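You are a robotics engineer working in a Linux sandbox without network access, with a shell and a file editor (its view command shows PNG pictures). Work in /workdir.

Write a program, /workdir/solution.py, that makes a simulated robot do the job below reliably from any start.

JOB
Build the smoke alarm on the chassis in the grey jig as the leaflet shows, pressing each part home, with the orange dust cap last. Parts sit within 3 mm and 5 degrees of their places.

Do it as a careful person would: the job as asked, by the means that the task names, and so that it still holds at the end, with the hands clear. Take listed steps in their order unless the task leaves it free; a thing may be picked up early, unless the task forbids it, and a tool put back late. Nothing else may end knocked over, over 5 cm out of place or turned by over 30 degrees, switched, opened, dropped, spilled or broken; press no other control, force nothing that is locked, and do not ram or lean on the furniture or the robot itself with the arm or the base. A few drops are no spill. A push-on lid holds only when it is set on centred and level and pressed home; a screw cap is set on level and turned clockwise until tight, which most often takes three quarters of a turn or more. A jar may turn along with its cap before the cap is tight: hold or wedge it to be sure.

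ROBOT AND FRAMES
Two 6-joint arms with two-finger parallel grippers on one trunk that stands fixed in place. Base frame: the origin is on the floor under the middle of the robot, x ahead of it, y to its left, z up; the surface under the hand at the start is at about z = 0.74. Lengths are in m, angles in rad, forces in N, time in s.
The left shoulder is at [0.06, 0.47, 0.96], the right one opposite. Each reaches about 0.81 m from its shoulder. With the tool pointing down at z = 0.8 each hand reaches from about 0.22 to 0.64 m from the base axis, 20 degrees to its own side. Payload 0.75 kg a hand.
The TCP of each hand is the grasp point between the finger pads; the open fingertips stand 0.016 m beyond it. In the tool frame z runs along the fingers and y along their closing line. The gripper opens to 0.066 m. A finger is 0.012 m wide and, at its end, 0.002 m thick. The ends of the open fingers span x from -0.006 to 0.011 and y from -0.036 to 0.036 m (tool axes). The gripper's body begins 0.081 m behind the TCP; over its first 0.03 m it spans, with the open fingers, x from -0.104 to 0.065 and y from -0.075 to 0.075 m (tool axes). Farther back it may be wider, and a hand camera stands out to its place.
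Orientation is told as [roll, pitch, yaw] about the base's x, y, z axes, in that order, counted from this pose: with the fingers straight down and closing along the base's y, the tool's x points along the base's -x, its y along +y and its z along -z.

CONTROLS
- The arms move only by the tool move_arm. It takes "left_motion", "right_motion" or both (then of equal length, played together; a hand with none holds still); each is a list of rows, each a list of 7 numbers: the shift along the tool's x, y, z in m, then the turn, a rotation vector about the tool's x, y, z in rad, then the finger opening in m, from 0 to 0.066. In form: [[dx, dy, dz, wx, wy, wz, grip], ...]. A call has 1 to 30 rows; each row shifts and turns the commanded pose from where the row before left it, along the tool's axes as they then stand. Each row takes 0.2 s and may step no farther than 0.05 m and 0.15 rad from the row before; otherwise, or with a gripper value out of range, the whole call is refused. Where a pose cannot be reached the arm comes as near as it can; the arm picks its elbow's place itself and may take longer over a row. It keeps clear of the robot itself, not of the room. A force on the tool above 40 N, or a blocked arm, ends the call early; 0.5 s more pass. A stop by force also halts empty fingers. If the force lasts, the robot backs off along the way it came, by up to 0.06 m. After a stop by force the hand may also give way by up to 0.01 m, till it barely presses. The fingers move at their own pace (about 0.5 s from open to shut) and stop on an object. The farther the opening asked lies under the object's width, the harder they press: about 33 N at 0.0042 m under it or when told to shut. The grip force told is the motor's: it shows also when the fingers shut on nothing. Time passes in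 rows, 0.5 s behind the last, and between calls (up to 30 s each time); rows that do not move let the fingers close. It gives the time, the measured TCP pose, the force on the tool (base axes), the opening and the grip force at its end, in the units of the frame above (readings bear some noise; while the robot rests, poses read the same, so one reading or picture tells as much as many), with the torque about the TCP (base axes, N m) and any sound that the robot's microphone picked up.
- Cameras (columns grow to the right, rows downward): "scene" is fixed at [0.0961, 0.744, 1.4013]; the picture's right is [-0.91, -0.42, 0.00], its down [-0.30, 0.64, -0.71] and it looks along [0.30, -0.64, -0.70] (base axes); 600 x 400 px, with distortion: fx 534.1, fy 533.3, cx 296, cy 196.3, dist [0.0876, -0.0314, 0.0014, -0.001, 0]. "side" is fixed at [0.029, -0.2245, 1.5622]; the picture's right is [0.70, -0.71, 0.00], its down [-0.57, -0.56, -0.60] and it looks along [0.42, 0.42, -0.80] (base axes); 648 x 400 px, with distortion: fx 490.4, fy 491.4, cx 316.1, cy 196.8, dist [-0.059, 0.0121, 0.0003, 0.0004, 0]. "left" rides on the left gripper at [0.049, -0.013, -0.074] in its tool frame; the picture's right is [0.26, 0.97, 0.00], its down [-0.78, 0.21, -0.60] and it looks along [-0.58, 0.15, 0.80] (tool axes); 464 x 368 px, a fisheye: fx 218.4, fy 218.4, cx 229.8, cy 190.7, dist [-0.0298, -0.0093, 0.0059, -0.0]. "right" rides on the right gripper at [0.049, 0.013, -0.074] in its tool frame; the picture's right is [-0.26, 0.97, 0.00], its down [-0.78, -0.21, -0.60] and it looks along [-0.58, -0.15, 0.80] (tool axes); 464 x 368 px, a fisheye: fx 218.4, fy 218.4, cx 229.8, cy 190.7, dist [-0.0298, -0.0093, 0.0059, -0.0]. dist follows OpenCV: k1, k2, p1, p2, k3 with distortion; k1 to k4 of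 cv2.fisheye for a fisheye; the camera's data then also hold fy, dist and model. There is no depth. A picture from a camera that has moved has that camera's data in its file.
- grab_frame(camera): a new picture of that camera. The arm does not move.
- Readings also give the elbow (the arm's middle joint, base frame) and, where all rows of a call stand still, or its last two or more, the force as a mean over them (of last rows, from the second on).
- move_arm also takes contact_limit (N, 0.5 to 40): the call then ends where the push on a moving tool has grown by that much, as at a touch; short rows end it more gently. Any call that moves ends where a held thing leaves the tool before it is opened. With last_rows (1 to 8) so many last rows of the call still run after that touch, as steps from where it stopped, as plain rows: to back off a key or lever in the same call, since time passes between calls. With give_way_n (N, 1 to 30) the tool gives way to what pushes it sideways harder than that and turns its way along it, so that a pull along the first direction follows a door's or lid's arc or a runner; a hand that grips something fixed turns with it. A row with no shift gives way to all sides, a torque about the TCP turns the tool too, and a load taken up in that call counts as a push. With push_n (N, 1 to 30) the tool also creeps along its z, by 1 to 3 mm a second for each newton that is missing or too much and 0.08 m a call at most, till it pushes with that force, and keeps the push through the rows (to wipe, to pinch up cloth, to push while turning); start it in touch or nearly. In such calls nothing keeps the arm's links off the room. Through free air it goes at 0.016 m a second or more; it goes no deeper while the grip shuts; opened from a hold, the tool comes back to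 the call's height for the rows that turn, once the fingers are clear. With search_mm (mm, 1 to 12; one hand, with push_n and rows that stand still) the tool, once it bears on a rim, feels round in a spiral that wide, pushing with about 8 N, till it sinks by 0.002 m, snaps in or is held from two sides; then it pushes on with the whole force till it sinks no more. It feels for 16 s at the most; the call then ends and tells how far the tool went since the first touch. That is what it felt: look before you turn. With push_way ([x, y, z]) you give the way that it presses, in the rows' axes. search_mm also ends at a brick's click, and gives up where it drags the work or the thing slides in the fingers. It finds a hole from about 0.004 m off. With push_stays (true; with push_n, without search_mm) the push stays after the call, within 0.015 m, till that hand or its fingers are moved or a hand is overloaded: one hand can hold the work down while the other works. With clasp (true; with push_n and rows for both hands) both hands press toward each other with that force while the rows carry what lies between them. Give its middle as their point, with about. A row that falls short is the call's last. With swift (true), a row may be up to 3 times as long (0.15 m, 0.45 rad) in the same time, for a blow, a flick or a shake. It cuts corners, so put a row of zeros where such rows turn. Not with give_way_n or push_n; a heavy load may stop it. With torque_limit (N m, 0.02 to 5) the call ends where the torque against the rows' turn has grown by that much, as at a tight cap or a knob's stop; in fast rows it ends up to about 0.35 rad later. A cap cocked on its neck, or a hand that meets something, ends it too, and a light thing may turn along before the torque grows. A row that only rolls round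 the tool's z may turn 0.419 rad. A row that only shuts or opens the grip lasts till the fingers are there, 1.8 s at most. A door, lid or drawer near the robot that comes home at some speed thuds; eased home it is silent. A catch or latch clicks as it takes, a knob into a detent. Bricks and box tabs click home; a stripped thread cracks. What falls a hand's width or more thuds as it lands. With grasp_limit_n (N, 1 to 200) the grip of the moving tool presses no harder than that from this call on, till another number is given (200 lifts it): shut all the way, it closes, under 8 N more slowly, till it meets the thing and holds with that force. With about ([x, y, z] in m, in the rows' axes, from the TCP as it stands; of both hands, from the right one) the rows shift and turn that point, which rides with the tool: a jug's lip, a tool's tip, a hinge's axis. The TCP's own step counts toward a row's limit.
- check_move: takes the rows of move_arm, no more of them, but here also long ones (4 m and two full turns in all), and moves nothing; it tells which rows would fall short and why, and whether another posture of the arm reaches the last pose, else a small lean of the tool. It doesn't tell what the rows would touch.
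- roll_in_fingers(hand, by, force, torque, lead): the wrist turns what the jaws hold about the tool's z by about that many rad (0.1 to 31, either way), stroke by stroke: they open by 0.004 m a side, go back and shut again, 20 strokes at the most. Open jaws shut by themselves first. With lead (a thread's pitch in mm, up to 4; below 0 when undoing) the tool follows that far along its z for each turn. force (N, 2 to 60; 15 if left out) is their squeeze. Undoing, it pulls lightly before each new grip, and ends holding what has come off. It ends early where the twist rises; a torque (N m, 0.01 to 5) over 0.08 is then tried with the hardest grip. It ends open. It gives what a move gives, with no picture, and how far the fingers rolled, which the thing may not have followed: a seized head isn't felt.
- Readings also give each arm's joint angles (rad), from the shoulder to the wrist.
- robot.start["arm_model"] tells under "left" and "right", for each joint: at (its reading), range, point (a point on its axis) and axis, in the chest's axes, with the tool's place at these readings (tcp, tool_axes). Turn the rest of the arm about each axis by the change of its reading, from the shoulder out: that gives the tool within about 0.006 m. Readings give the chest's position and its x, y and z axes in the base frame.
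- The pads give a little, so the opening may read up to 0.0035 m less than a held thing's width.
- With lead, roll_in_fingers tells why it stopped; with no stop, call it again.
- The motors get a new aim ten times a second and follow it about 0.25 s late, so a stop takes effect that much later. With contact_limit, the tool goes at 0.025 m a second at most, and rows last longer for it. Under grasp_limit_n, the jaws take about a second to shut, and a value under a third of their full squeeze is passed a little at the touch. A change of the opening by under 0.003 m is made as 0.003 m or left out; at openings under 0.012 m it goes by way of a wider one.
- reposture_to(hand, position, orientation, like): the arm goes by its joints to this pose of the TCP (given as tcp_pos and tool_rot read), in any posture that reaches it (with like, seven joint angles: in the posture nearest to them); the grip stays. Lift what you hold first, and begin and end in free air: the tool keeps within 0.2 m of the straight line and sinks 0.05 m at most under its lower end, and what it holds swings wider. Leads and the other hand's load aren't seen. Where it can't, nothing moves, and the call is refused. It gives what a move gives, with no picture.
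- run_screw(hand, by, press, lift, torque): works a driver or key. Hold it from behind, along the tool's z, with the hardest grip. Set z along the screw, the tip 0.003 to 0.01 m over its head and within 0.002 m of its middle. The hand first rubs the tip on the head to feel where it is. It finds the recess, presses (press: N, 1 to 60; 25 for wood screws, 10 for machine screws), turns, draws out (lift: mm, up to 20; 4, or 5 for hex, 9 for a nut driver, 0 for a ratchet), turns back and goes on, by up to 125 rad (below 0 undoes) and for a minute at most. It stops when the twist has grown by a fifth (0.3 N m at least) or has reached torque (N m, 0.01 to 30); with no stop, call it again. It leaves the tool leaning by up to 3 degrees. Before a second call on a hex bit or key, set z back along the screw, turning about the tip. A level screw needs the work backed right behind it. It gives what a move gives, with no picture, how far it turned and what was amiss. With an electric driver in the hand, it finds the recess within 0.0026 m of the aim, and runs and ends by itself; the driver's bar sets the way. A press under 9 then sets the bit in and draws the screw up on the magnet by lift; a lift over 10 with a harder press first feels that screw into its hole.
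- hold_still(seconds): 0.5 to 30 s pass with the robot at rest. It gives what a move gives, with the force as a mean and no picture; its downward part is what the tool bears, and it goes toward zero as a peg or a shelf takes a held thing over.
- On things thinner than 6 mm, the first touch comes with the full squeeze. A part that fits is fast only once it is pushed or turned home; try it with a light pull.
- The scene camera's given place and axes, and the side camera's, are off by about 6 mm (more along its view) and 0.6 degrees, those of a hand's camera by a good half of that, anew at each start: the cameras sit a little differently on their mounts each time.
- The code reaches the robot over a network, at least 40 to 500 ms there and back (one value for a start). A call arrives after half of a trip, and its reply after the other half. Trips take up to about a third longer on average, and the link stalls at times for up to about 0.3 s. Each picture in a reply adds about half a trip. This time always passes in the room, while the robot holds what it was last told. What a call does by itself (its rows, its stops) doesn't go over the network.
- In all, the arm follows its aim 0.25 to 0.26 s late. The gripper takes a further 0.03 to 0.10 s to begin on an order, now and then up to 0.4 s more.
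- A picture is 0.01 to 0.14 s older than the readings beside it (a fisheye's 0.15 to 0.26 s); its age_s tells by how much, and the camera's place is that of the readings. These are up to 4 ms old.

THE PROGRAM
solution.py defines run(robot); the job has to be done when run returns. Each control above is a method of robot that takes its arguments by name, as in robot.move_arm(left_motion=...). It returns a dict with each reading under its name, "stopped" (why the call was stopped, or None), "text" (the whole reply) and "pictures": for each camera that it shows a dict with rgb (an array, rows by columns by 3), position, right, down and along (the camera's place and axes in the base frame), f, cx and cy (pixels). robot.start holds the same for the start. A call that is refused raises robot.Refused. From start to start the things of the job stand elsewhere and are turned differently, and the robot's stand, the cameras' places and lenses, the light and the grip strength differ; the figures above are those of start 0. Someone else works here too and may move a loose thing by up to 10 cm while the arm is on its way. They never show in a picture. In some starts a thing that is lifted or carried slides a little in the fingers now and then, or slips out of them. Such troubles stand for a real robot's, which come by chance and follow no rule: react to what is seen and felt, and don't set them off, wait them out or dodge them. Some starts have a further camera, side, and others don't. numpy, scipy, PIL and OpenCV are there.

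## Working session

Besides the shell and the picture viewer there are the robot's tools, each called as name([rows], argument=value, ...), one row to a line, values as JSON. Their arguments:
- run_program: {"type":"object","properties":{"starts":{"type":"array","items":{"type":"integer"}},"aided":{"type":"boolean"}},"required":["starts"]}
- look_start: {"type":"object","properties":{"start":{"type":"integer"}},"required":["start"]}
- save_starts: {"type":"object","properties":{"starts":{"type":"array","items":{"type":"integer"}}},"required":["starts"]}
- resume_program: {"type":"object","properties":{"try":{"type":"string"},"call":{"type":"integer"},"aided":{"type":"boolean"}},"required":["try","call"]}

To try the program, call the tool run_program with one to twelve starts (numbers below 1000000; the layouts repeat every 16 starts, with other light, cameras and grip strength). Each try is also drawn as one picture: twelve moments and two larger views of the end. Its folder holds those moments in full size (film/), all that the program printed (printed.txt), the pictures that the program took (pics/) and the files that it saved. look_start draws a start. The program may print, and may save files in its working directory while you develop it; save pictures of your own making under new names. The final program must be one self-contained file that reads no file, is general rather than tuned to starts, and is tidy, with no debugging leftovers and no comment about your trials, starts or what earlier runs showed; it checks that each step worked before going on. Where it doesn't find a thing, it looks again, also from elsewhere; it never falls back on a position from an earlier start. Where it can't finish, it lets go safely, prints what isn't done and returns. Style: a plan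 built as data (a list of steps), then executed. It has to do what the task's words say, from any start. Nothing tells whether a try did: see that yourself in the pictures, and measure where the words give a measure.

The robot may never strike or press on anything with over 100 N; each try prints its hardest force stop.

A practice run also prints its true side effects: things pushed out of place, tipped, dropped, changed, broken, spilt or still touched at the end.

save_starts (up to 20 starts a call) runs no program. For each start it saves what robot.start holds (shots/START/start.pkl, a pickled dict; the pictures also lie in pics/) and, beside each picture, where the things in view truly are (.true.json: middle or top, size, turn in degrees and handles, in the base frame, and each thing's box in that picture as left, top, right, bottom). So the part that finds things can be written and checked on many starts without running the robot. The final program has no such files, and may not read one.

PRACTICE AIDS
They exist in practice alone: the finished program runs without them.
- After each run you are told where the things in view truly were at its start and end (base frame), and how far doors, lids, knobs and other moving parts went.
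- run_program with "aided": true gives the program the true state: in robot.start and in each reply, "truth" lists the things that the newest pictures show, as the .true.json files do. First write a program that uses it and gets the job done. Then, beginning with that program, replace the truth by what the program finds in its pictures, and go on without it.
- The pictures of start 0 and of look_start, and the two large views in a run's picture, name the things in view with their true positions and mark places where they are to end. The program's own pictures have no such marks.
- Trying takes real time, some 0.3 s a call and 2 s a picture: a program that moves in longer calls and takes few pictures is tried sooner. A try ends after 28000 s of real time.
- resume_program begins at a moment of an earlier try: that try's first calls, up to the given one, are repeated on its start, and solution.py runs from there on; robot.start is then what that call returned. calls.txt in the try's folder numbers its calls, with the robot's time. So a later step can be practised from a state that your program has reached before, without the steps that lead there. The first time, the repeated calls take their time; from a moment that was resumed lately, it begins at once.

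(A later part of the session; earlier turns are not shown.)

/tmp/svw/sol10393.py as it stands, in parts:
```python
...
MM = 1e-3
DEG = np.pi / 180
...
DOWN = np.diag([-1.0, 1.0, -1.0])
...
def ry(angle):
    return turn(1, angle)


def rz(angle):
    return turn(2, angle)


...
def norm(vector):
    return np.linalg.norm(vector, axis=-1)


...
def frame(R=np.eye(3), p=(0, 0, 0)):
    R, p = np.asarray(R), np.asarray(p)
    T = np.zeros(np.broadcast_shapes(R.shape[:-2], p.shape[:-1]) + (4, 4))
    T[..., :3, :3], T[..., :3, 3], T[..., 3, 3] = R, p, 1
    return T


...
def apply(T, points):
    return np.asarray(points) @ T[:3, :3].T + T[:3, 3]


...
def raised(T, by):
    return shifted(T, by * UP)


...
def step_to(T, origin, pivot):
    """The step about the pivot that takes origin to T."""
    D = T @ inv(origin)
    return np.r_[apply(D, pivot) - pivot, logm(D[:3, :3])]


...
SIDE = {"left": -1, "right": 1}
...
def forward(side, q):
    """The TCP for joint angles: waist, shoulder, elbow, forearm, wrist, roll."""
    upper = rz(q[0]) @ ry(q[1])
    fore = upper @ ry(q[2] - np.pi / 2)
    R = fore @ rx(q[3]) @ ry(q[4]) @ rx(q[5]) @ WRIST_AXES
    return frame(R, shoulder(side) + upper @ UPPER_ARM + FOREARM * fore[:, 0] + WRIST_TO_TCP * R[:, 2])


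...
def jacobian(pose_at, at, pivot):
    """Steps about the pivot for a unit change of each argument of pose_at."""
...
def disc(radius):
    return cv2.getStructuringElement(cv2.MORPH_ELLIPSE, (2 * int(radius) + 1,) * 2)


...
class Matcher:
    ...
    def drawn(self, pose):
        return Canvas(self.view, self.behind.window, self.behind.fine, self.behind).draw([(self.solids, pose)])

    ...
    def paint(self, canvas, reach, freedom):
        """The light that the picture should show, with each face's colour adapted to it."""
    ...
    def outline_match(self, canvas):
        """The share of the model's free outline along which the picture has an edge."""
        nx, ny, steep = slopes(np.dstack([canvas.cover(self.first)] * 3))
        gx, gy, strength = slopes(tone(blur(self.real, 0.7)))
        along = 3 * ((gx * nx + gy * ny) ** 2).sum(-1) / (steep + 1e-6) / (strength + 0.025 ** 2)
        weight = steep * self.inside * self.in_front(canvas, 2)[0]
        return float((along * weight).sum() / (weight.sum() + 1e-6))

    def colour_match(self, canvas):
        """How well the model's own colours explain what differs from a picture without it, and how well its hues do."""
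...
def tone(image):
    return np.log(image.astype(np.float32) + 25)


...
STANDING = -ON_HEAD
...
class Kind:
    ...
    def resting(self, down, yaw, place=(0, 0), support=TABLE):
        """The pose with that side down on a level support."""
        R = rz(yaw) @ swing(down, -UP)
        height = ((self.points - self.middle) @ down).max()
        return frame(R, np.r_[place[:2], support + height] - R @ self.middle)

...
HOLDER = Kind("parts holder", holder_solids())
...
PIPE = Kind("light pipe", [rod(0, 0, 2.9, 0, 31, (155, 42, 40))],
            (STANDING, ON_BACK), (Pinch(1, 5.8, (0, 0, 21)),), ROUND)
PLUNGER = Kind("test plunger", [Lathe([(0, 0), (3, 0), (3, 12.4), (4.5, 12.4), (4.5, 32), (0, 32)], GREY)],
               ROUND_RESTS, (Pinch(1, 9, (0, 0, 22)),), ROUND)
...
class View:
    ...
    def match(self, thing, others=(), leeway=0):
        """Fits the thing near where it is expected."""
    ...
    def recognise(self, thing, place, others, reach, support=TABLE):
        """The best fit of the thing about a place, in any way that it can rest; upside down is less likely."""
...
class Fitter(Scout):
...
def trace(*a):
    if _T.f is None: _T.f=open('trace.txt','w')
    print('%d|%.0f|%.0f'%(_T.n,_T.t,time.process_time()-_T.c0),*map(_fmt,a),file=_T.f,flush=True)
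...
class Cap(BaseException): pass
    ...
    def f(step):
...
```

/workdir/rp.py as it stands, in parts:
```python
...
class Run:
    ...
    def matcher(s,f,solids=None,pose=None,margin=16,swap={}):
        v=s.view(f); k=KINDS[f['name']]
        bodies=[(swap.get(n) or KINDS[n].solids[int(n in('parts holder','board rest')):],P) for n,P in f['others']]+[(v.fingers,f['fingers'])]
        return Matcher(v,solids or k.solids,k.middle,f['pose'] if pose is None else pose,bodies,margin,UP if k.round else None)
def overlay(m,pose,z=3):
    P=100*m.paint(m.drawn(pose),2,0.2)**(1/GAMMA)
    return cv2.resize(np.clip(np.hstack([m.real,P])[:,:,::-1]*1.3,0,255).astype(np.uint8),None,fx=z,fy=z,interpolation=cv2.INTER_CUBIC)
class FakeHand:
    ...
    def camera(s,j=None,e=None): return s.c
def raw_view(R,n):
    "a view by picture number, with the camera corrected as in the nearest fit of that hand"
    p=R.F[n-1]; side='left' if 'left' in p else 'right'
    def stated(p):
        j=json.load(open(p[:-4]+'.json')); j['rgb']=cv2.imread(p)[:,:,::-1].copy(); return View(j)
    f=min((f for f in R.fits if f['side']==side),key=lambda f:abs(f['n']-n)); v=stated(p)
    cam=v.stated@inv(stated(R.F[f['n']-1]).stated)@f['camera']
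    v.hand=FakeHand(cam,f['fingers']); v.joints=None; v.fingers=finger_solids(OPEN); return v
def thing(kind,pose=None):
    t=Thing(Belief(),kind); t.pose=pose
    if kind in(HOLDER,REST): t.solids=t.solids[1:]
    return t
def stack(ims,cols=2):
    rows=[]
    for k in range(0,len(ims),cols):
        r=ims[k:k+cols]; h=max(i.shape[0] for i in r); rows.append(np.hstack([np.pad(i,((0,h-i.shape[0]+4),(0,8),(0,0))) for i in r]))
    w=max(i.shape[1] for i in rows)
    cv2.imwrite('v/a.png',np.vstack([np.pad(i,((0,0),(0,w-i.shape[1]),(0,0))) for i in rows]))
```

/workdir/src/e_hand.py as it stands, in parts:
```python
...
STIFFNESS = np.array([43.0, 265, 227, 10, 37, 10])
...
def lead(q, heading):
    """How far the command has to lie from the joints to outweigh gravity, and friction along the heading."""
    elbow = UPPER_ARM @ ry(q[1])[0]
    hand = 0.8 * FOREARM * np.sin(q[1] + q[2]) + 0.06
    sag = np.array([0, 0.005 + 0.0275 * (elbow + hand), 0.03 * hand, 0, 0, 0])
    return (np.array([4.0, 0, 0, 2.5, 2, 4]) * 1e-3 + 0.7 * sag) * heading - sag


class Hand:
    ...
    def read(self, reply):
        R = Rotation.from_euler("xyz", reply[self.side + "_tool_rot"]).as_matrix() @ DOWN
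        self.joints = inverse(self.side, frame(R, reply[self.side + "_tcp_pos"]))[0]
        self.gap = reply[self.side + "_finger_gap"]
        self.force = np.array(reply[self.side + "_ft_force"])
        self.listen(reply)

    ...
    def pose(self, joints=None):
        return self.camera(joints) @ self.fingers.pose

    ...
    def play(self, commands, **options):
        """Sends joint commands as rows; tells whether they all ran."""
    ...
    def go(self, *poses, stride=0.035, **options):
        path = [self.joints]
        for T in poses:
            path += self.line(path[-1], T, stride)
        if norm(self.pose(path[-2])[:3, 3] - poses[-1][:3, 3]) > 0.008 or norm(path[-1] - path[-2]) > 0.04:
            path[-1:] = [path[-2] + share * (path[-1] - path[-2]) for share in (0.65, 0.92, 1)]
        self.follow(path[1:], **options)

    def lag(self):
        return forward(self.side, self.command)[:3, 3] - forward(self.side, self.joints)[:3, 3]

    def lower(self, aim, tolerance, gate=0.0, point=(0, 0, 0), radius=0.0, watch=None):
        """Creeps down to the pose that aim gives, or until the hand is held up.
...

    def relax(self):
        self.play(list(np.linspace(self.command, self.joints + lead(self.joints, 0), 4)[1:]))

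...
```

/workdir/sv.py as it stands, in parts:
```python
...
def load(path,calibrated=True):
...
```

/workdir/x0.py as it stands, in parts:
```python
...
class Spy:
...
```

View /workdir/v/a.png

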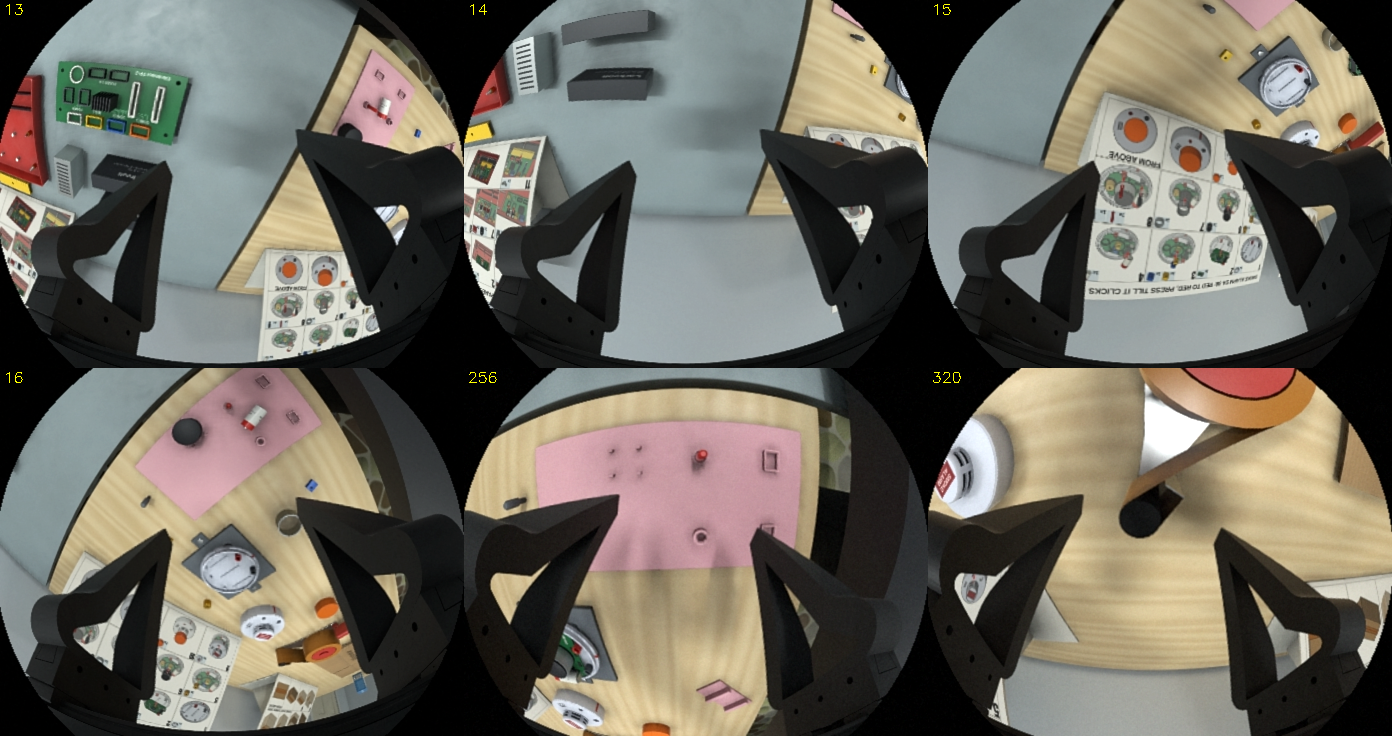

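```bash
cd /workdir && sed -n '/^class Fit/,$p' src/b_vision.py; grep -n "^def tone" -A8 src/b_vision.py; cat rp.py | head -40
```

```text
class Fit:
    """A model's pose in a camera's frame, what the picture tells of it, and how well it matches."""
    pose: np.ndarray
    information: np.ndarray = field(default_factory=lambda: np.zeros((6, 6)))
    edges: float = 0.0
    colour: float = 0.0
    outline: float = 0.0
    hue: float = 0.0
    pull: np.ndarray = None

    @property
    def score(self):
        return max(self.edges, 0) * max(self.colour, 0)

    @property
    def proof(self):
        """A stricter score, for telling what a thing is."""
        return self.score * self.outline * self.hue


class Matcher:
    """Fits one model to a picture, with other models in front of it and behind it."""

    def __init__(self, view, solids, middle, pose, others, margin, axis):
        self.view, self.solids, self.middle, self.axis = view, solids, middle, axis
        self.points = points_of(solids)
        window = view.lens.window(apply(pose, self.points), margin)
        self.visible = (window is not None and min(window[2] - window[0], window[3] - window[1]) > 12
                        and view.lens.clear[window[1]:window[3], window[0]:window[2]].any())
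        if self.visible:
            fine = 1 if (window[2] - window[0]) * (window[3] - window[1]) > 22000 else 2
            self.behind = Canvas(view, window, fine).draw(others)
            self.first = len(self.behind.colours)
            self.real = self.behind.crop(view.rgb).astype(np.float32)
            self.light = linear(self.real)
            self.valid = self.behind.crop(view.lens.clear)
            self.inside = cv2.erode(self.valid.astype(np.uint8), np.ones((7, 7)), borderValue=0) > 0

    def drawn(self, pose):
        return Canvas(self.view, self.behind.window, self.behind.fine, self.behind).draw([(self.solids, pose)])

    def backdrop(self, cover, reach):
        """The picture with everything that is modelled painted over from its surroundings."""
        free = (cv2.dilate(cover, disc(reach - 1)) < 0.03) & self.valid
        weight = free.astype(np.float32)
        kept = self.real * weight[..., None]
        mean = kept.sum((0, 1)) / weight.sum() if free.any() else self.real.mean((0, 1))
        sigma = 1 + 0.6 * reach
        filled = (blur(kept, sigma) + 1e-4 * mean) / (blur(weight, sigma) + 1e-4)[..., None]
        return np.where(free[..., None], self.real, filled)

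    def paint(self, canvas, reach, freedom):
        """The light that the picture should show, with each face's colour adapted to it."""
        cover = canvas.cover()
        self.ground = self.backdrop(cover, reach)
        ground = self.ground * (1 - cover)[..., None]
        rest = (self.real - ground) * self.valid[..., None]
        colours = canvas.dyed(np.median(self.ground[self.valid], 0))
        image = canvas.image(colours) * self.valid[..., None]
        gain = (rest * image).sum((0, 1)) / ((image * image).sum((0, 1)) + 1e-3)
        gain = np.clip(np.clip(gain, 0.85 * gain.mean(), 1.15 * gain.mean()), 0.5, 1.7)
        self.nominal = colours = colours * gain
        image *= gain
        faces, shade = canvas.sample(canvas.face).ravel(), (canvas.sample(canvas.shade) * self.valid).ravel()
        area = np.bincount(faces, shade * shade, len(colours))[:, None]
        for again in (True, False):
            missing = blur(rest - image, SHARPNESS).reshape(-1, 3)
            pull = np.stack([np.bincount(faces, channel * shade, len(colours)) for channel in missing.T], 1)
            change = (pull + (self.nominal - colours) / freedom) / (area + 1 / freedom)
            colours = np.clip(colours + change, 0, 400).astype(np.float32)
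            colours[0] = 0
            if again:
                image = canvas.image(colours) * self.valid[..., None]
        self.adapted = colours
        return self.lit(canvas)

    def lit(self, canvas):
        light = linear(self.ground) * (1 - canvas.cover())[..., None] + canvas.light(self.adapted)
        return np.where(self.valid[..., None], np.maximum(light, 0), self.light)

    def slide(self, pose, reach):
        """Shifts the model across the picture to where it matches best."""
        lens = self.view.lens
        window = lens.window(apply(pose, self.points), 6)
        if window is None:
            return pose, 0.0
        canvas = Canvas(self.view, window, 1).draw([(self.solids, pose)])
        shown = (canvas.face > 0) & canvas.crop(lens.clear)
        if shown.sum() < 10:
            return pose, 0.0
        x0, y0, x1, y1 = self.behind.window
        hidden = self.behind.sample(self.behind.depth) < np.median(canvas.depth[shown]) - 0.01
        usable = cv2.erode((self.valid & ~hidden).astype(np.uint8), np.ones((5, 5)))
        if not usable.any():
            return pose, 0.0
        ground = np.median(self.real[usable > 0], 0)
        picture = np.zeros((lens.size[1] + 2 * reach, lens.size[0] + 2 * reach, 3), np.float32)
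        picture[y0 + reach:y1 + reach, x0 + reach:x1 + reach] = (
            band(np.where(usable[..., None] > 0, self.real, ground), 1.0) * usable[..., None])
        picture = picture[window[1]:window[3] + 2 * reach, window[0]:window[2] + 2 * reach]
        near = cv2.dilate(shown.astype(np.float32), np.ones((7, 7)))
        model = canvas.image(canvas.dyed(ground)) + ground * (1 - canvas.cover())[..., None]
        model = band(model, 1.0) * near[..., None]
        power = (model * model).sum() + 1e-3
        energy = np.maximum(cv2.matchTemplate((picture * picture).sum(-1), near, cv2.TM_CCORR), 0)
        match = cv2.matchTemplate(picture, model, cv2.TM_CCORR) / np.sqrt(power * (energy + 0.1 * power))
        best = np.array(np.unravel_index(match.argmax(), match.shape)[::-1]) - reach
        pixel = np.argwhere(shown).mean(0)[::-1] + window[:2]
        before, after = lens.unproject(np.array([pixel, pixel + best]))
        return shifted(pose, (after - before) * np.median(canvas.depth[shown])), float(match.max())

    def in_front(self, canvas, reach):
        """The pixels that have the model as the nearest thing within reach, and the model's depth there."""
        depth, mine = canvas.sample(canvas.depth), canvas.sample(canvas.face) >= self.first
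        own, other = (cv2.erode(np.where(mask, depth, 9).astype(np.float32), disc(reach)) for mask in (mine, ~mine))
        return own < other, np.where(mine & (depth < own + 0.004), depth, own)

    def align(self, pose, expected, covariance, levels):
        """Moves the model until its edges lie on those of the picture."""
        lens, fit = self.view.lens, Fit(pose)
        corner, prior, pivot = self.behind.window[:2], np.linalg.inv(covariance), apply(expected, self.middle)
        levels, repeats = list(levels), 6
        while levels:
            sigma, reach, freedom = levels[0]
            start = pose
            canvas = self.drawn(start)
            model, real = contrast(self.paint(canvas, reach, freedom), sigma), contrast(self.light, sigma)
            gx, gy, strength = slopes(model)
            foreign = slopes(contrast(self.lit(self.behind), sigma))[2] * (1 - canvas.cover(self.first)) ** 2
            front, depth = self.in_front(canvas, 2 + 1.3 * sigma)
            v, u = np.nonzero(front & self.inside & (strength > (1 + sigma) ** -2 + 4 * foreign))
            if len(u) < 12:
                return Fit(pose)
            stride = max(1, len(u) // 3000)
            v, u = v[::stride], u[::stride]
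            X = (lens.rays(1)[:, v + corner[1], u + corner[0]] * depth[v, u]).T.astype(float)
            flow = lens.flow(X, pivot)
            if self.axis is not None:
                axis = start[:3, :3] @ self.axis
                flow[..., 3:] -= (flow[..., 3:] @ axis)[..., None] * axis
            J = gx[v, u][:, :, None] * flow[:, None, 0] + gy[v, u][:, :, None] * flow[:, None, 1]
            wanted = model[v, u]
            for _ in range(6):
                pixels = (lens.project(apply(pose @ inv(start), X)) - corner).astype(np.float32)
                seen = cv2.remap(real, pixels[:, :1], pixels[:, 1:], cv2.INTER_LINEAR, None, cv2.BORDER_REPLICATE)[:, 0]
                error = ((seen - wanted) ** 2).sum(1)
                noise = np.median(error) + 1
                weight = stride / (1 + error / (4 * noise + 0.5 * strength[v, u])) / (13 * noise * (1 + sigma) ** 2)
                weighted = (J * weight[:, None, None]).reshape(-1, 6).T
                information = weighted @ J.reshape(-1, 6)
                pull = weighted @ (wanted - seen).ravel() - prior @ step_to(pose, expected, pivot)
                step = np.linalg.solve(information + prior, pull)
                pose = moved(pose, step, pivot)
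                if np.abs(flow[::10] @ step).max() < 0.03:
                    break
            fit = Fit(pose, information, likeness(seen, wanted))
            if repeats and np.percentile(norm(pixels - np.c_[u, v]), 90) > 0.2 + 0.6 * sigma:
                repeats -= 1
            else:
                levels.pop(0)
        fit.outline, (fit.colour, fit.hue) = self.outline_match(canvas), self.colour_match(canvas)
        return fit

    def compare(self, pose, rival):
        """How strongly the picture speaks for the pose against its rival, and how strongly it could at best."""
        canvases = self.drawn(pose), self.drawn(rival)
        self.paint(canvases[0], 2, 0.002)
        a, b, seen = (band(tone(image), 0.8) - band(tone(image), 3) for image in [
            *(c.image(self.adapted) + self.ground * (1 - c.cover())[..., None] for c in canvases), self.real])
        return np.array([2 * ((seen - (a + b) / 2) * (a - b)).sum(), ((a - b) ** 2).sum()])

    def outline_match(self, canvas):
        """The share of the model's free outline along which the picture has an edge."""
        nx, ny, steep = slopes(np.dstack([canvas.cover(self.first)] * 3))
        gx, gy, strength = slopes(tone(blur(self.real, 0.7)))
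        along = 3 * ((gx * nx + gy * ny) ** 2).sum(-1) / (steep + 1e-6) / (strength + 0.025 ** 2)
        weight = steep * self.inside * self.in_front(canvas, 2)[0]
        return float((along * weight).sum() / (weight.sum() + 1e-6))

    def colour_match(self, canvas):
        """How well the model's own colours explain what differs from a picture without it, and how well its hues do."""
        mine = (canvas.cover(self.first) > 0.5) & self.valid
        if not mine.any():
            return 0.0, 0.0
        without = self.behind.image(self.adapted) + self.ground * (1 - self.behind.cover())[..., None]
        model = canvas.image(self.nominal) + self.ground * (1 - canvas.cover())[..., None]
        seen, wanted = (self.real - without)[mine], (model - without)[mine]
        strength = min(1.0, 1.5 * np.linalg.norm(seen) / (np.linalg.norm(wanted) + 1e-6))
        a, b = (np.maximum(blur(image, 1.0)[mine], 0) + 10 for image in (self.real, model))
        off_hue = norm(a / norm(a)[:, None] - b / norm(b)[:, None]).mean()
        return likeness(seen, wanted) * strength, float(np.exp(-(off_hue / 0.3) ** 2))


def tone(image):
    return np.log(image.astype(np.float32) + 25)


def likeness(a, b):
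    return float((a * b).sum() / np.sqrt((a * a).sum() * (b * b).sum() + 1e-6))
431:def tone(image):
432-    return np.log(image.astype(np.float32) + 25)
433-
434-
435-def likeness(a, b):
436-    return float((a * b).sum() / np.sqrt((a * a).sum() * (b * b).sum() + 1e-6))
"offline replay of logged fits"
import sys,pickle,glob,json,types,os
sys.path.insert(0,'/workdir/src')
import builtins; builtins.trace=builtins.trace_fit=lambda *a,**k:None
from j_fitter import *
import c_models
np.set_printoptions(precision=2,suppress=True,sign=' ',linewidth=170)
KINDS={k.name:k for k in vars(c_models).values() if isinstance(k,Kind)}
class Run:
    def __init__(s,name):
        s.name=name; s.fits=pickle.load(open(f'runs/{name}/fits.pkl','rb'))
        s.F=[f for f in sorted(glob.glob(f'runs/{name}/pics/*.png'),key=lambda f:int(f.split('/')[-1].split('_')[0])) if not f.split('/')[-1].startswith('000') and ('left' in f or 'right' in f)]
    def view(s,f):
        p=s.F[f['n']-1]; j=json.load(open(p[:-4]+'.json')); j['rgb']=cv2.imread(p)[:,:,::-1].copy(); v=View(j); v.stated=f['camera']; v.fingers=finger_solids(f['gap']); return v
    def matcher(s,f,solids=None,pose=None,margin=16,swap={}):
        v=s.view(f); k=KINDS[f['name']]
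        bodies=[(swap.get(n) or KINDS[n].solids[int(n in('parts holder','board rest')):],P) for n,P in f['others']]+[(v.fingers,f['fingers'])]
        return Matcher(v,solids or k.solids,k.middle,f['pose'] if pose is None else pose,bodies,margin,UP if k.round else None)
def overlay(m,pose,z=3):
    P=100*m.paint(m.drawn(pose),2,0.2)**(1/GAMMA)
    return cv2.resize(np.clip(np.hstack([m.real,P])[:,:,::-1]*1.3,0,255).astype(np.uint8),None,fx=z,fy=z,interpolation=cv2.INTER_CUBIC)
class FakeHand:
    def __init__(s,cam,fp): s.c=cam; s.fingers=types.SimpleNamespace(pose=fp); s.held=None
    def camera(s,j=None,e=None): return s.c
def raw_view(R,n):
    "a view by picture number, with the camera corrected as in the nearest fit of that hand"
    p=R.F[n-1]; side='left' if 'left' in p else 'right'
    def stated(p):
        j=json.load(open(p[:-4]+'.json')); j['rgb']=cv2.imread(p)[:,:,::-1].copy(); return View(j)
    f=min((f for f in R.fits if f['side']==side),key=lambda f:abs(f['n']-n)); v=stated(p)
    cam=v.stated@inv(stated(R.F[f['n']-1]).stated)@f['camera']
    v.hand=FakeHand(cam,f['fingers']); v.joints=None; v.fingers=finger_solids(OPEN); return v
def thing(kind,pose=None):
    t=Thing(Belief(),kind); t.pose=pose
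    if kind in(HOLDER,REST): t.solids=t.solids[1:]
    return t
def stack(ims,cols=2):
    rows=[]
    for k in range(0,len(ims),cols):
        r=ims[k:k+cols]; h=max(i.shape[0] for i in r); rows.append(np.hstack([np.pad(i,((0,h-i.shape[0]+4),(0,8),(0,0))) for i in r]))
```

```bash
cd /workdir && cat > t53.py <<'E'
from rp import *
R=Run('026_start39'); ims=[]
for n,place,sup in ((256,(304,-106,761),0.746),(261,(304,-106,761),0.746),(272,(304,-106,761),0.746),(285,(304,-106,761),0.746),(320,(555,432,760),0.74),(368,(369,-174,745),0.74)):
    v=raw_view(R,n); place=np.array(place)*MM
    h=thing(HOLDER,HOLDER.resting(STANDING,-89*DEG,(0.335,-0.071)))
    for k in (PIPE,PLUNGER):
        t=thing(k); f=v.recognise(t,place,[h],0.025,sup)
        print(n,k.name,np.round([f.edges,f.colour,f.outline,f.hue,f.proof],2),apply(v.camera@f.pose,k.middle)*1000)
        m=v.matcher(t,f.pose,[h],16); o=overlay(m,f.pose,3); ims.append(o[:260,:440])
cv2.imwrite('v/a.png',stack(ims,4))
E
python t53.py
```

```text
256 light pipe [ 0.78  0.87  0.82  0.85  0.48] [ 310.35 -102.97  760.55]
256 test plunger [ 0.82  0.95  0.69  0.94  0.51] [312.96 -95.74 761.96]
261 light pipe [ 0.  0.  0.  0.  0.] [ 304.  -106.   761.5]Traceback (most recent call last):
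  File "/workdir/t53.py", line 9, in <module>
    m=v.matcher(t,f.pose,[h],16); o=overlay(m,f.pose,3); ims.append(o[:260,:440])
                                    ~~~~~~~^^^^^^^^^^^^
  File "/workdir/rp.py", line 20, in overlay
    P=100*m.paint(m.drawn(pose),2,0.2)**(1/GAMMA)
                  ~~~~~~~^^^^^^
  File "/workdir/src/b_vision.py", line 277, in drawn
    return Canvas(self.view, self.behind.window, self.behind.fine, self.behind).draw([(self.solids, pose)])
                             ^^^^^^^^^^^
AttributeError: 'Matcher' object has no attribute 'behind'
```

View /workdir/v/a.png

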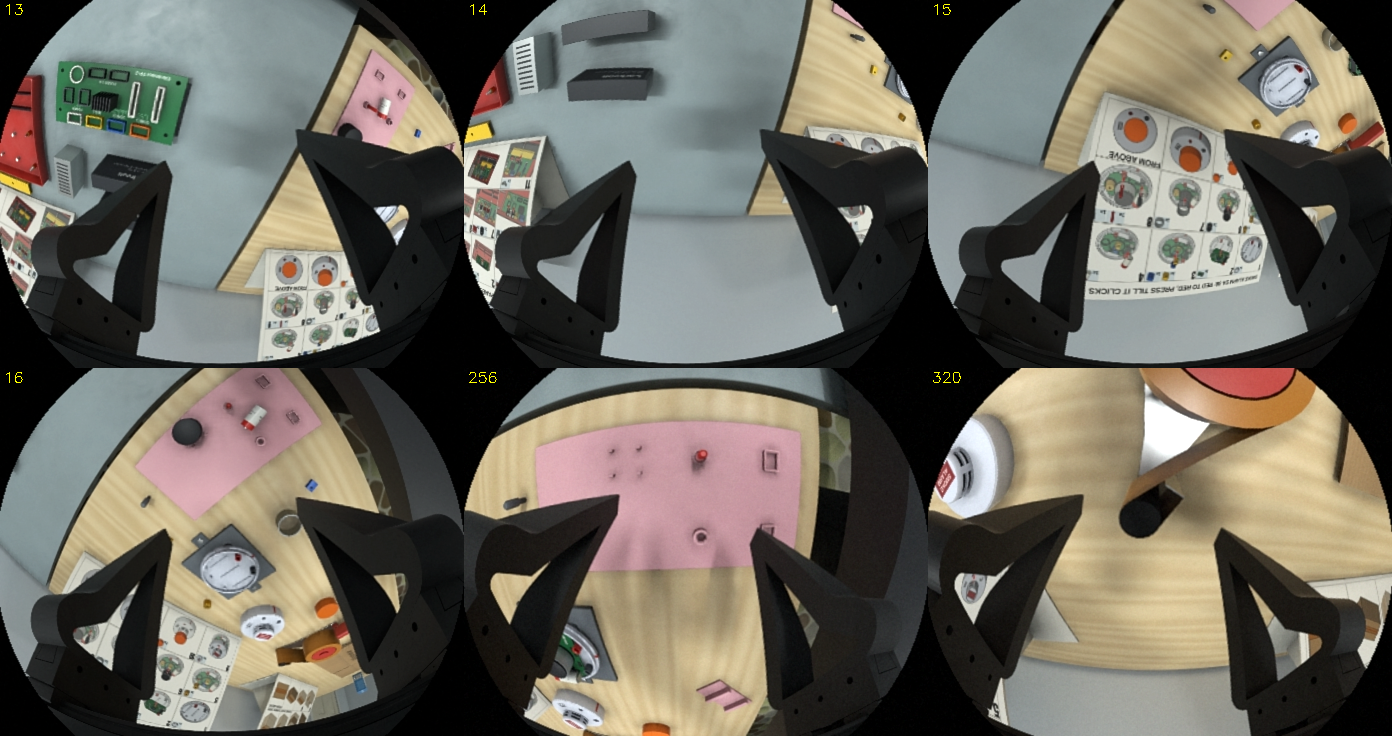

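```bash
cd /workdir && sed -i 's/m=v.matcher(t,f.pose,\[h\],16); o=overlay(m,f.pose,3); ims.append(o\[:260,:440\])/m=v.matcher(t,f.pose,[h],16)\n        if m.visible: ims.append(overlay(m,f.pose,3)[:230,:340])/' t53.py && sed -i 's/(261,(304,-106,761),0.746),(272,(304,-106,761),0.746)/(257,(473,-89,756),0.74),(262,(304,-106,761),0.746),(273,(304,-106,761),0.746)/' t53.py && python t53.py
```

```text
256 light pipe [ 0.78  0.87  0.82  0.85  0.48] [ 310.35 -102.97  760.55]
256 test plunger [ 0.82  0.95  0.69  0.94  0.51] [312.96 -95.74 761.96]
257 light pipe [ 0.89  0.49  0.7   0.24  0.07] [473.94 -74.71 754.23]
257 test plunger [ 0.94  0.98  0.97  0.99  0.88] [474.99 -73.9  756.46]
262 light pipe [ 0.76  0.89  0.78  0.83  0.44] [ 310.71 -103.17  760.69]
262 test plunger [ 0.77  0.88  0.8   0.83  0.44] [311.63 -99.02 760.99]
273 light pipe [ 0.84  0.96  0.81  0.96  0.62] [ 311.48 -108.8   763.62]
273 test plunger [ 0.81  0.89  0.83  0.71  0.43] [ 311.94 -106.24  764.97]
285 light pipe [ 0.8   0.91  0.73  0.86  0.46] [ 309.99 -108.46  763.94]
285 test plunger [ 0.88  0.84  0.8   0.67  0.39] [ 310.8  -108.11  764.27]
320 light pipe [ 0.99  0.89  0.51  0.46  0.2 ] [ 541.2   438.12  755.11]
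320 test plunger [ 0.96  0.92  0.66  0.81  0.47] [ 582.83  433.45  745.13]
368 light pipe [ 0.98  0.91  0.8   0.23  0.16] [ 376.1  -181.56  785.6 ]
368 test plunger [ 0.92  0.98  0.85  0.95  0.73] [ 379.37 -178.06  762.94]Traceback (most recent call last):
  File "/workdir/t53.py", line 11, in <module>
    cv2.imwrite('v/a.png',stack(ims,4))
    ~~~~~~~~~~~^^^^^^^^^^^^^^^^^^^^^^^^
cv2.error: OpenCV(4.12.0) /io/opencv/modules/imgcodecs/src/loadsave.cpp:1146: error: (-215:Assertion failed) !_img.empty() in function 'imwrite'
```

View /workdir/v/a.png

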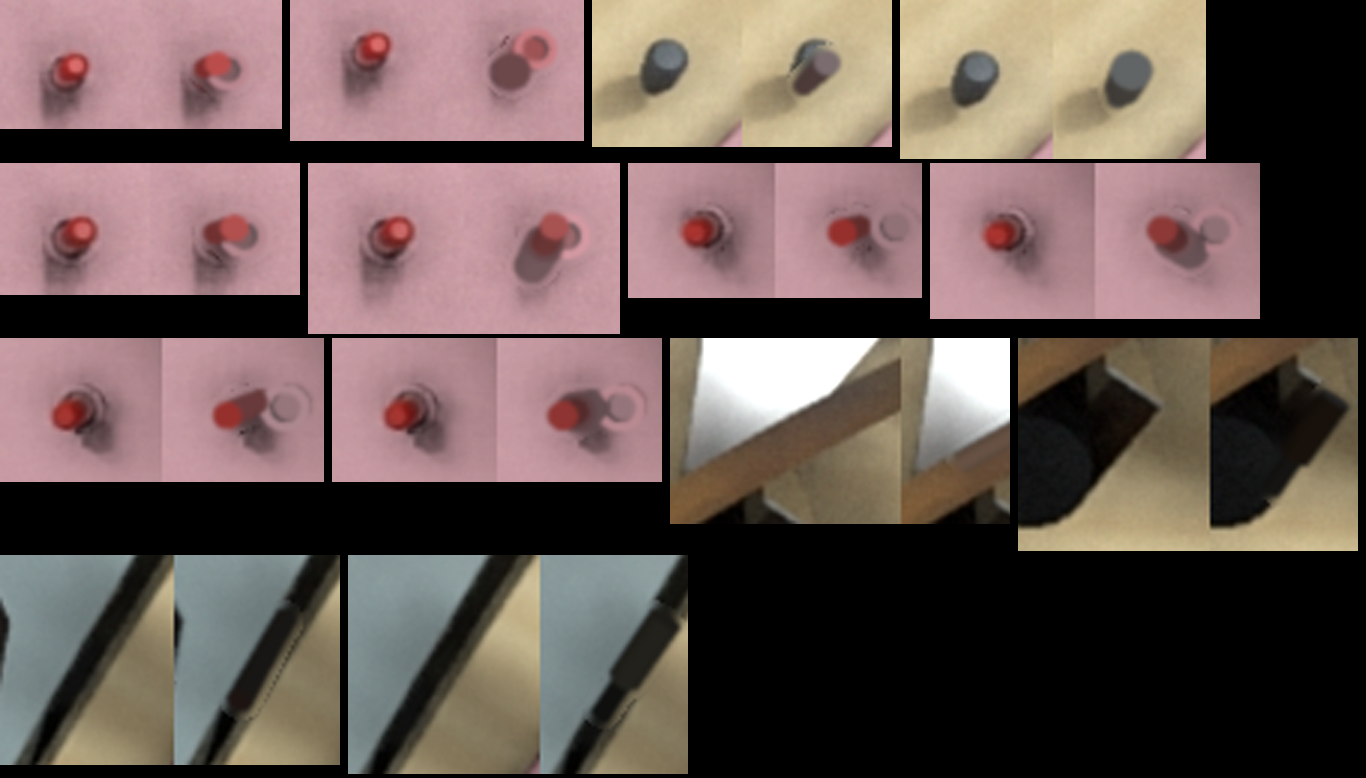

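```bash
cd /workdir && grep -H "RIVAL" runs/0[12]*/trace.txt | sed 's/runs.//; s/.trace.txt:/ /' | cut -c1-110; cat > t54.py <<'E'
from rp import *
import re
def spill(m,canvas):
    cover=canvas.cover(m.first); mine=(cover>0.5)&m.valid
    size=np.sqrt(mine.sum()); near=int(2+0.05*size); far=int(near+3+0.12*size)
    ring=(cv2.dilate(cover,disc(far))>0.5)&(cv2.dilate(canvas.cover(),disc(near))<0.03)&m.valid
    if ring.sum()<10 or mine.sum()<10: return 0
    t=tone(m.real); own=np.median(t[mine],0); ground=np.median(t[ring],0)
    return float((norm(t[ring]-own)<0.3*norm(own-ground)+0.08).mean())
out={}
for name in sys.argv[1:]:
    R=Run(name); T={}
    for l in open(f'runs/{name}/trace.txt'):
        g=re.match(r'(\d+)\|.* TRUTH (\D+) \[.*est-truth \[(.*?)\]',l)
        if g: T[int(g[1]),g[2]]=np.abs(np.array(g[3].split(),float)).max()
    for f in R.fits:
        if not f['held'] and (f['n'],f['name']) in T and f['name'] not in('chassis',):
            m=R.matcher(f)
            if not m.visible: continue
            c=m.drawn(f['pose']); m.paint(c,2,0.2)
            out.setdefault((f['name'],T[f['n'],f['name']]<15),[]).append((round(spill(m,c),2),round(f['edges']*f['colour']*m.outline_match(c)*m.colour_match(c)[1],2)))
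for k,v in sorted(out.items()):
    v=np.array(v); print(k,len(v),'spill top',np.sort(v[:,0])[::-1][:9],'proof low',np.sort(v[:,1])[:6] if k[1] else v[:,1])
E
python t54.py $(ls runs | grep 026_)
```

```text
016_start19 88|434|109 RIVAL insect screen 0.45 cell 0.8
016_start19 94|477|115 RIVAL insect screen 0.48 cell 0.65
016_start19 95|481|117 RIVAL insect screen 0.59 cell 0.73
016_start19 124|612|137 RIVAL cell 0.46 test plunger 0.84
021_start19 122|543|110 RIVAL insect screen 0.46 cell 0.77
026_start39 256|1353|171 RIVAL light pipe 0.41 test plunger 0.53
026_start39 274|1446|179 RIVAL light pipe 0.31 test plunger 0.54
('blue emitter', np.True_) 43 spill top [ 0.  0.  0.  0.  0.  0.  0.  0.  0.] proof low [ 0.45  0.57  0.62  0.62  0.63  0.74]
('cell', np.True_) 12 spill top [ 0.36  0.23  0.23  0.22  0.14  0.14  0.13  0.1   0.06] proof low [ 0.49  0.54  0.6   0.63  0.64  0.65]
('circuit board', np.True_) 20 spill top [ 0.01  0.01  0.01  0.    0.    0.    0.    0.    0.  ] proof low [ 0.54  0.59  0.59  0.61  0.62  0.66]
('cover', np.True_) 9 spill top [ 0.02  0.    0.    0.    0.    0.    0.    0.    0.  ] proof low [ 0.43  0.55  0.57  0.59  0.6   0.67]
('dust cap', np.True_) 20 spill top [ 0.  0.  0.  0.  0.  0.  0.  0.  0.] proof low [ 0.51  0.53  0.53  0.55  0.55  0.55]
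('horn', np.True_) 24 spill top [ 0.  0.  0.  0.  0.  0.  0.  0.  0.] proof low [ 0.5   0.53  0.53  0.54  0.54  0.57]
('insect screen', np.True_) 10 spill top [ 0.34  0.28  0.2   0.17  0.11  0.    0.    0.    0.  ] proof low [ 0.54  0.58  0.64  0.64  0.67  0.7 ]
('light pipe', np.True_) 25 spill top [ 0.  0.  0.  0.  0.  0.  0.  0.  0.] proof low [ 0.09  0.09  0.1   0.11  0.13  0.14]
('smoke chamber', np.True_) 12 spill top [ 0.16  0.06  0.05  0.    0.    0.    0.    0.    0.  ] proof low [ 0.81  0.83  0.85  0.89  0.91  0.91]
('test plunger', np.False_) 20 spill top [ 0.39  0.39  0.36  0.29  0.26  0.19  0.17  0.14  0.14] proof low [ 0.19  0.23  0.27  0.5   0.14  0.52  0.28  0.68  0.61  0.59  0.64  0.6   0.59  0.61  0.66  0.61  0.65  0.64  0.6   0.72]
('test plunger', np.True_) 21 spill top [ 0.  0.  0.  0.  0.  0.  0.  0.  0.] proof low [-0.08 -0.05 -0.    0.05  0.13  0.17]
('yellow sensor', np.True_) 98 spill top [ 0.05  0.05  0.05  0.03  0.01  0.01  0.    0.    0.  ] proof low [ 0.59  0.62  0.64  0.64  0.65  0.67]
```

```bash
cd /workdir && sed -i 's/<0.3\*norm(own-ground)+0.08/<0.3*norm(own-ground)/; s/np.sort(v\[:,0\])\[::-1\]\[:9\]/np.sort(v[:,0])[::-1][:6] if k[1] else v[:,0]/' t54.py && python t54.py $(ls runs | grep 026_) | cut -c1-330; grep -n "def tell_ends" -B2 src/i_scout.py | head -3; cat t49.py | head -40
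```

```text
('blue emitter', np.True_) 43 spill top [ 0.  0.  0.  0.  0.  0.] proof low [ 0.45  0.57  0.62  0.62  0.63  0.74]
('cell', np.True_) 12 spill top [ 0.04  0.    0.    0.    0.    0.  ] proof low [ 0.49  0.54  0.6   0.63  0.64  0.65]
('circuit board', np.True_) 20 spill top [ 0.  0.  0.  0.  0.  0.] proof low [ 0.54  0.59  0.59  0.61  0.62  0.66]
('cover', np.True_) 9 spill top [ 0.02  0.    0.    0.    0.    0.  ] proof low [ 0.43  0.55  0.57  0.59  0.6   0.67]
('dust cap', np.True_) 20 spill top [ 0.  0.  0.  0.  0.  0.] proof low [ 0.51  0.53  0.53  0.55  0.55  0.55]
('horn', np.True_) 24 spill top [ 0.  0.  0.  0.  0.  0.] proof low [ 0.5   0.53  0.53  0.54  0.54  0.57]
('insect screen', np.True_) 10 spill top [ 0.26  0.2   0.13  0.1   0.    0.  ] proof low [ 0.54  0.58  0.64  0.64  0.67  0.7 ]
('light pipe', np.True_) 25 spill top [ 0.  0.  0.  0.  0.  0.] proof low [ 0.09  0.09  0.1   0.11  0.13  0.14]
('smoke chamber', np.True_) 12 spill top [ 0.14  0.06  0.03  0.    0.    0.  ] proof low [ 0.81  0.83  0.85  0.89  0.91  0.91]
('test plunger', np.False_) 20 spill top [ 0.14  0.    0.25  0.35  0.38  0.39  0.01  0.1   0.1   0.06  0.05  0.08  0.13  0.19  0.08  0.09  0.12  0.13  0.13  0.12] proof low [ 0.19  0.23  0.27  0.5   0.14  0.52  0.28  0.68  0.61  0.59  0.64  0.6   0.59  0.61  0.66  0.61  0.65  0.64  0.6   0.72]
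('test plunger', np.True_) 21 spill top [ 0.  0.  0.  0.  0.  0.] proof low [-0.08 -0.05 -0.    0.05  0.13  0.17]
('yellow sensor', np.True_) 98 spill top [ 0.  0.  0.  0.  0.  0.] proof low [ 0.59  0.62  0.64  0.64  0.65  0.67]
154-        return True
155-
156:    def tell_ends(self, part, views, others):
from rp import *
for run in sys.argv[1:]:
    R=Run(run); o={}
    for f in R.fits:
        if f['name'] in('horn','yellow sensor','blue emitter') and not f['held'] and f['edges']>.6 and f['colour']>.6:
            k=KINDS[f['name']]; m=R.matcher(f,margin=12)
            if not m.visible: continue
            e,w=m.compare(f['pose'],k.upended(f['pose'])); W=f['camera']@f['pose']
            o.setdefault(f['name'],[]).append('%d%s:%.1f/%.0f'%(f['n'],'xyz'[abs(W[2,:3]).argmax()],e/(w+1e-6),w))
    for k,v in o.items(): print(run,k[:4],' '.join(v[:22]))
```

```bash
cd /workdir && cat build.py; cat x0.py; sed -n '/^def forward/,$p' src/a_geometry.py | head -70; python - <<'E'
import json,glob
f=sorted(glob.glob('/workdir/shots/0/pics/*scene*.true.json'))[0]
j=json.load(open(f)); print(str(j)[:600])
E
```

```text
"python build.py [final | experiment.py]"
import glob,sys,re
final=sys.argv[1:]==['final']
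out=[]
for f in sorted(glob.glob('/workdir/src/?_*.py')):
    L=[l for l in open(f) if not(l.startswith('from ') and l.rstrip().endswith('# dev')) and not(final and l.rstrip().endswith('# dev'))]
    out.append(''.join(L).strip('\n'))
if not final:
    out.append(open('/workdir/dev.py').read())
    for f in sys.argv[1:]: out.append(open(f).read())
open('/workdir/solution.py','w').write('\n\n\n'.join(out).rstrip('\n')+'\n')
NAMES={BOARD:'small circuit board',SENSOR:'yellow light sensor',EMITTER:'blue light emitter',CELL:'lithium cell',HORN:'brass horn',CHAMBER:'smoke chamber',SCREEN:'insect screen',PIPE:'red light pipe',PLUNGER:'test plunger',COVER:'alarm cover',CAP:'orange dust cap',CHASSIS:'alarm chassis'}
class Spy:
    "keeps the truth that comes with replies"
    def __init__(s,robot): s.r=robot; s.start=robot.start; s.truth={}; s.note(robot.start); s.Refused=robot.Refused
    def note(s,r):
        for t in r.get('truth') or []: s.truth[t['name']]=t
        return r
    def __getattr__(s,k): return lambda **kw: s.note(getattr(s.r,k)(**kw))
NAMES[HOLDER]='pink parts holder'; NAMES[REST]='pink board rest'
def trace_truth(job,part):
    T=job.hands[0].robot.truth; t=T.get(NAMES[part.kind]); c=T.get('alarm chassis'); P=part.world_pose(); mid=apply(P,part.kind.middle)
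    if not(t and c): return trace('est',part.name,(mid-TABLE*UP)/MM,P[:3,2])
    off=job.base.pose[:3,3]-c['centre']; off[2]=0
    trace('  truth' if part.holder else 'TRUTH',part.name,(np.array(t['centre'])-TABLE*UP)/MM,t['yaw'],t['tilt'],'est-truth',((mid-off-t['centre'])/MM).round(1),'z axis',P[:3,2])
def trace_survey(job,views):
    pack=lambda v:dict(side=v.hand.side,rgb=v.rgb,joints=v.joints,gap=OPEN,stated=v.stated); R=job.hands[0].robot
    pickle.dump(dict(start={k:v for k,v in R.start.items() if k!='truth'},views=[pack(v) for v in views],extra=[],hands={h.side:(h.errors,h.mount,h.fingers.pose) for h in job.hands},cov=job.belief.covariance,base=job.base.pose,truth=R.truth),open('survey.pkl','wb'))
COVERS=[(0.559, 0.332), (0.501, 0.235), (0.454, 0.165), (0.464, 0.299), (0.505, 0.164), (0.475, 0.271), (0.423, 0.304), (0.52, 0.26), (0.577, 0.119), (0.522, 0.134), (0.59, 0.214), (0.547, 0.242), (0.544, 0.36), (0.528, 0.314), (0.563, 0.219), (0.503, 0.245)]
SUB={}
def dev_plan(job,plan):
    t=job.hands[0].robot.truth.get('alarm cover')
    if not t: return plan
    lay=int(norm(np.array(COVERS)-t['centre'][:2]).argmin())
    return [plan[i] for i in SUB.get(lay,range(len(plan)))]
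class Cap(BaseException): pass
def dev_fit(job):
    fit=job.fit; adv=job.advance; n0=[0]
    def advance(step):
        if _T.n>650 or _T.n-n0[0]>170: raise Cap()
        adv(step)
    job.advance=advance
    def f(step):
        n0[0]=_T.n; t0=_T.t
        try:
            try: fit(step)
            except Cap: raise Setback('dev cap')
        except Setback as e:
            trace_end()
            if not SUB: raise
            print('FAILED',step.kind.name,e); job.withdraw()
        print('%s %d/%.0f'%(step.kind.name.split()[-1][:4],_T.n-n0[0],_T.t-t0),end='; ')
        trace_end()
    return f
def forward(side, q):
    """The TCP for joint angles: waist, shoulder, elbow, forearm, wrist, roll."""
    upper = rz(q[0]) @ ry(q[1])
    fore = upper @ ry(q[2] - np.pi / 2)
    R = fore @ rx(q[3]) @ ry(q[4]) @ rx(q[5]) @ WRIST_AXES
    return frame(R, shoulder(side) + upper @ UPPER_ARM + FOREARM * fore[:, 0] + WRIST_TO_TCP * R[:, 2])


def inverse(side, T, longest=1.0):
    """Joint angles for one or many TCP poses, and the wrist's distance from the shoulder."""
    wrist = T[..., :3, 3] - WRIST_TO_TCP * T[..., :3, 2] - shoulder(side)
    reach, upper, crook = np.minimum(norm(wrist), longest), norm(UPPER_ARM), np.arctan2(UPPER_ARM[0], UPPER_ARM[2])
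    lift = np.arccos(np.clip((upper ** 2 + reach ** 2 - FOREARM ** 2) / (2 * upper * reach), -1, 1))
    bend = np.arccos(np.clip((upper ** 2 + FOREARM ** 2 - reach ** 2) / (2 * upper * FOREARM), -1, 1))
    waist = np.arctan2(wrist[..., 1], wrist[..., 0])
    pitch = np.arccos(wrist[..., 2] / norm(wrist)) - lift - crook
    elbow = np.pi - bend + crook
    M = np.swapaxes(rz(waist) @ ry(pitch + elbow - np.pi / 2), -1, -2) @ T[..., :3, :3] @ WRIST_AXES.T
    return np.stack([waist, pitch, elbow, np.arctan2(M[..., 1, 0], -M[..., 2, 0]),
                     np.arccos(np.clip(M[..., 0, 0], -1, 1)), np.arctan2(M[..., 0, 1], M[..., 0, 2])], -1), reach


def jacobian(pose_at, at, pivot):
    """Steps about the pivot for a unit change of each argument of pose_at."""
    base, columns = inv(pose_at(at)), []
    for nudge in np.eye(len(at)) * 1e-6:
        D = pose_at(at + nudge) @ base
        columns.append(np.r_[apply(D, pivot) - pivot, D[2, 1], D[0, 2], D[1, 0]] / 1e-6)
    return np.array(columns).T
{'time_s': 0.0, 'things': [{'name': 'insect screen', 'centre': [0.487, -0.067, 0.755], 'size': [0.038, 0.038, 0.019], 'yaw': -20.0, 'tilt': 0, 'foot_top_z': [0.746, 0.765], 'box': [280, 110, 299, 128]}, {'name': 'test plunger', 'centre': [0.561, 0.25, 0.756], 'size': [0.009, 0.009, 0.032], 'yaw': -94.0, 'tilt': 0, 'foot_top_z': [0.74, 0.772], 'box': [167, 200, 174, 214]}, {'name': 'red light pipe', 'centre': [0.418, -0.073, 0.761], 'size': [0.006, 0.006, 0.031], 'yaw': 90.0, 'tilt': 0, 'foot_top_z': [0.746, 0.777], 'box': [320, 116, 324, 127]}, {'name': 'small circuit board', 'centre': [0.339,
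```

```bash
cd /workdir && python - <<'E'
import re
p='src/e_hand.py'; s=open(p).read()
s=s.replace('''        self.force = np.array(reply[self.side + "_ft_force"])
''','''        self.force, self.torque = (np.array(reply[self.side + name]) for name in ("_ft_force", "_wrist_torque"))
''')
s=s.replace('''    def relax(self):''','''    def felt_command(self):
        """The command as the load on the soft joints tells it."""
        tool = functools.partial(forward, self.side)
        load = np.r_[self.force, self.torque] @ jacobian(tool, self.joints, tool(self.joints)[:3, 3])
        return self.joints + lead(self.joints, 0) - load / STIFFNESS

    def relax(self):''')
open(p,'w').write(s)
E
cat > x6.py <<'E'
def run(robot):
    robot=Spy(robot); job=Fitter(robot); T=list(robot.truth.values())
    c=np.array(robot.truth['alarm chassis']['centre'])
    spots=np.array([(x,y) for x in np.arange(.33,.56,.01) for y in np.arange(-.15,.3,.01)+c[1]])
    room=np.min([norm(spots-t['centre'][:2])-norm(np.array(t['size'][:2]))/2 for t in T],0)
    spot=spots[room.argmax()]; hand=job.hands[int(spot[1]<0.03)]; print(spot,room.max(),hand.side)
    def show(tag):
        f=hand.felt_command(); A,B=forward(hand.side,f),forward(hand.side,hand.command)
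        print(tag,'F',hand.force,hand.torque,'dq',((f-hand.command)*1000).round(0),'dx',((A[:3,3]-B[:3,3])/MM).round(1),'lag',(hand.lag()/MM).round(1))
    hand.grip=0
    R=rz(SIDE[hand.side]*0.3)@ry(0.25)@DOWN
    hand.go(frame(R,(*spot,0.9)),still=2); show('free')
    hand.go(frame(R,(*spot,0.775)),still=2); show('free')
    for rep in range(3):
        hand.lower(lambda:frame(R,(*spot,0.70)),3*MM); show('touch')
        for force in (12,22):
            strain=-force*jacobian(hand.pose,hand.joints,hand.pose()[:3,3])[2]/STIFFNESS
            end=hand.joints+lead(hand.joints,np.tanh(strain/0.01))+strain
            hand.play(list(np.linspace(hand.command,end,9)[1:])+[end]*2); show('press%d'%force); hand.relax(); show('relaxed')
        way=-forward(hand.side,hand.joints)[2,:3]
        ok=hand.play([hand.command]*3,push_n=18,search_mm=4,push_way=way.tolist()); print(ok,hand.stopped); show('seek')
        for k in range(rep+1):
            hand.command=hand.felt_command(); hand.relax(); show('resync')
        goal=raised(hand.pose(),0.03); hand.go(goal,stride=0.008,free=False,still=2); print('lift err',(step_to(hand.pose(),goal,goal[:3,3])[:3]/MM).round(1)); show('lifted')
        for k in range(3): hand.go(raised(goal,0.04*(k%2==0)),still=2)
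        hand.go(goal,still=2); show('free')
E
python build.py x0.py x6.py
```

```text
(no output)
```

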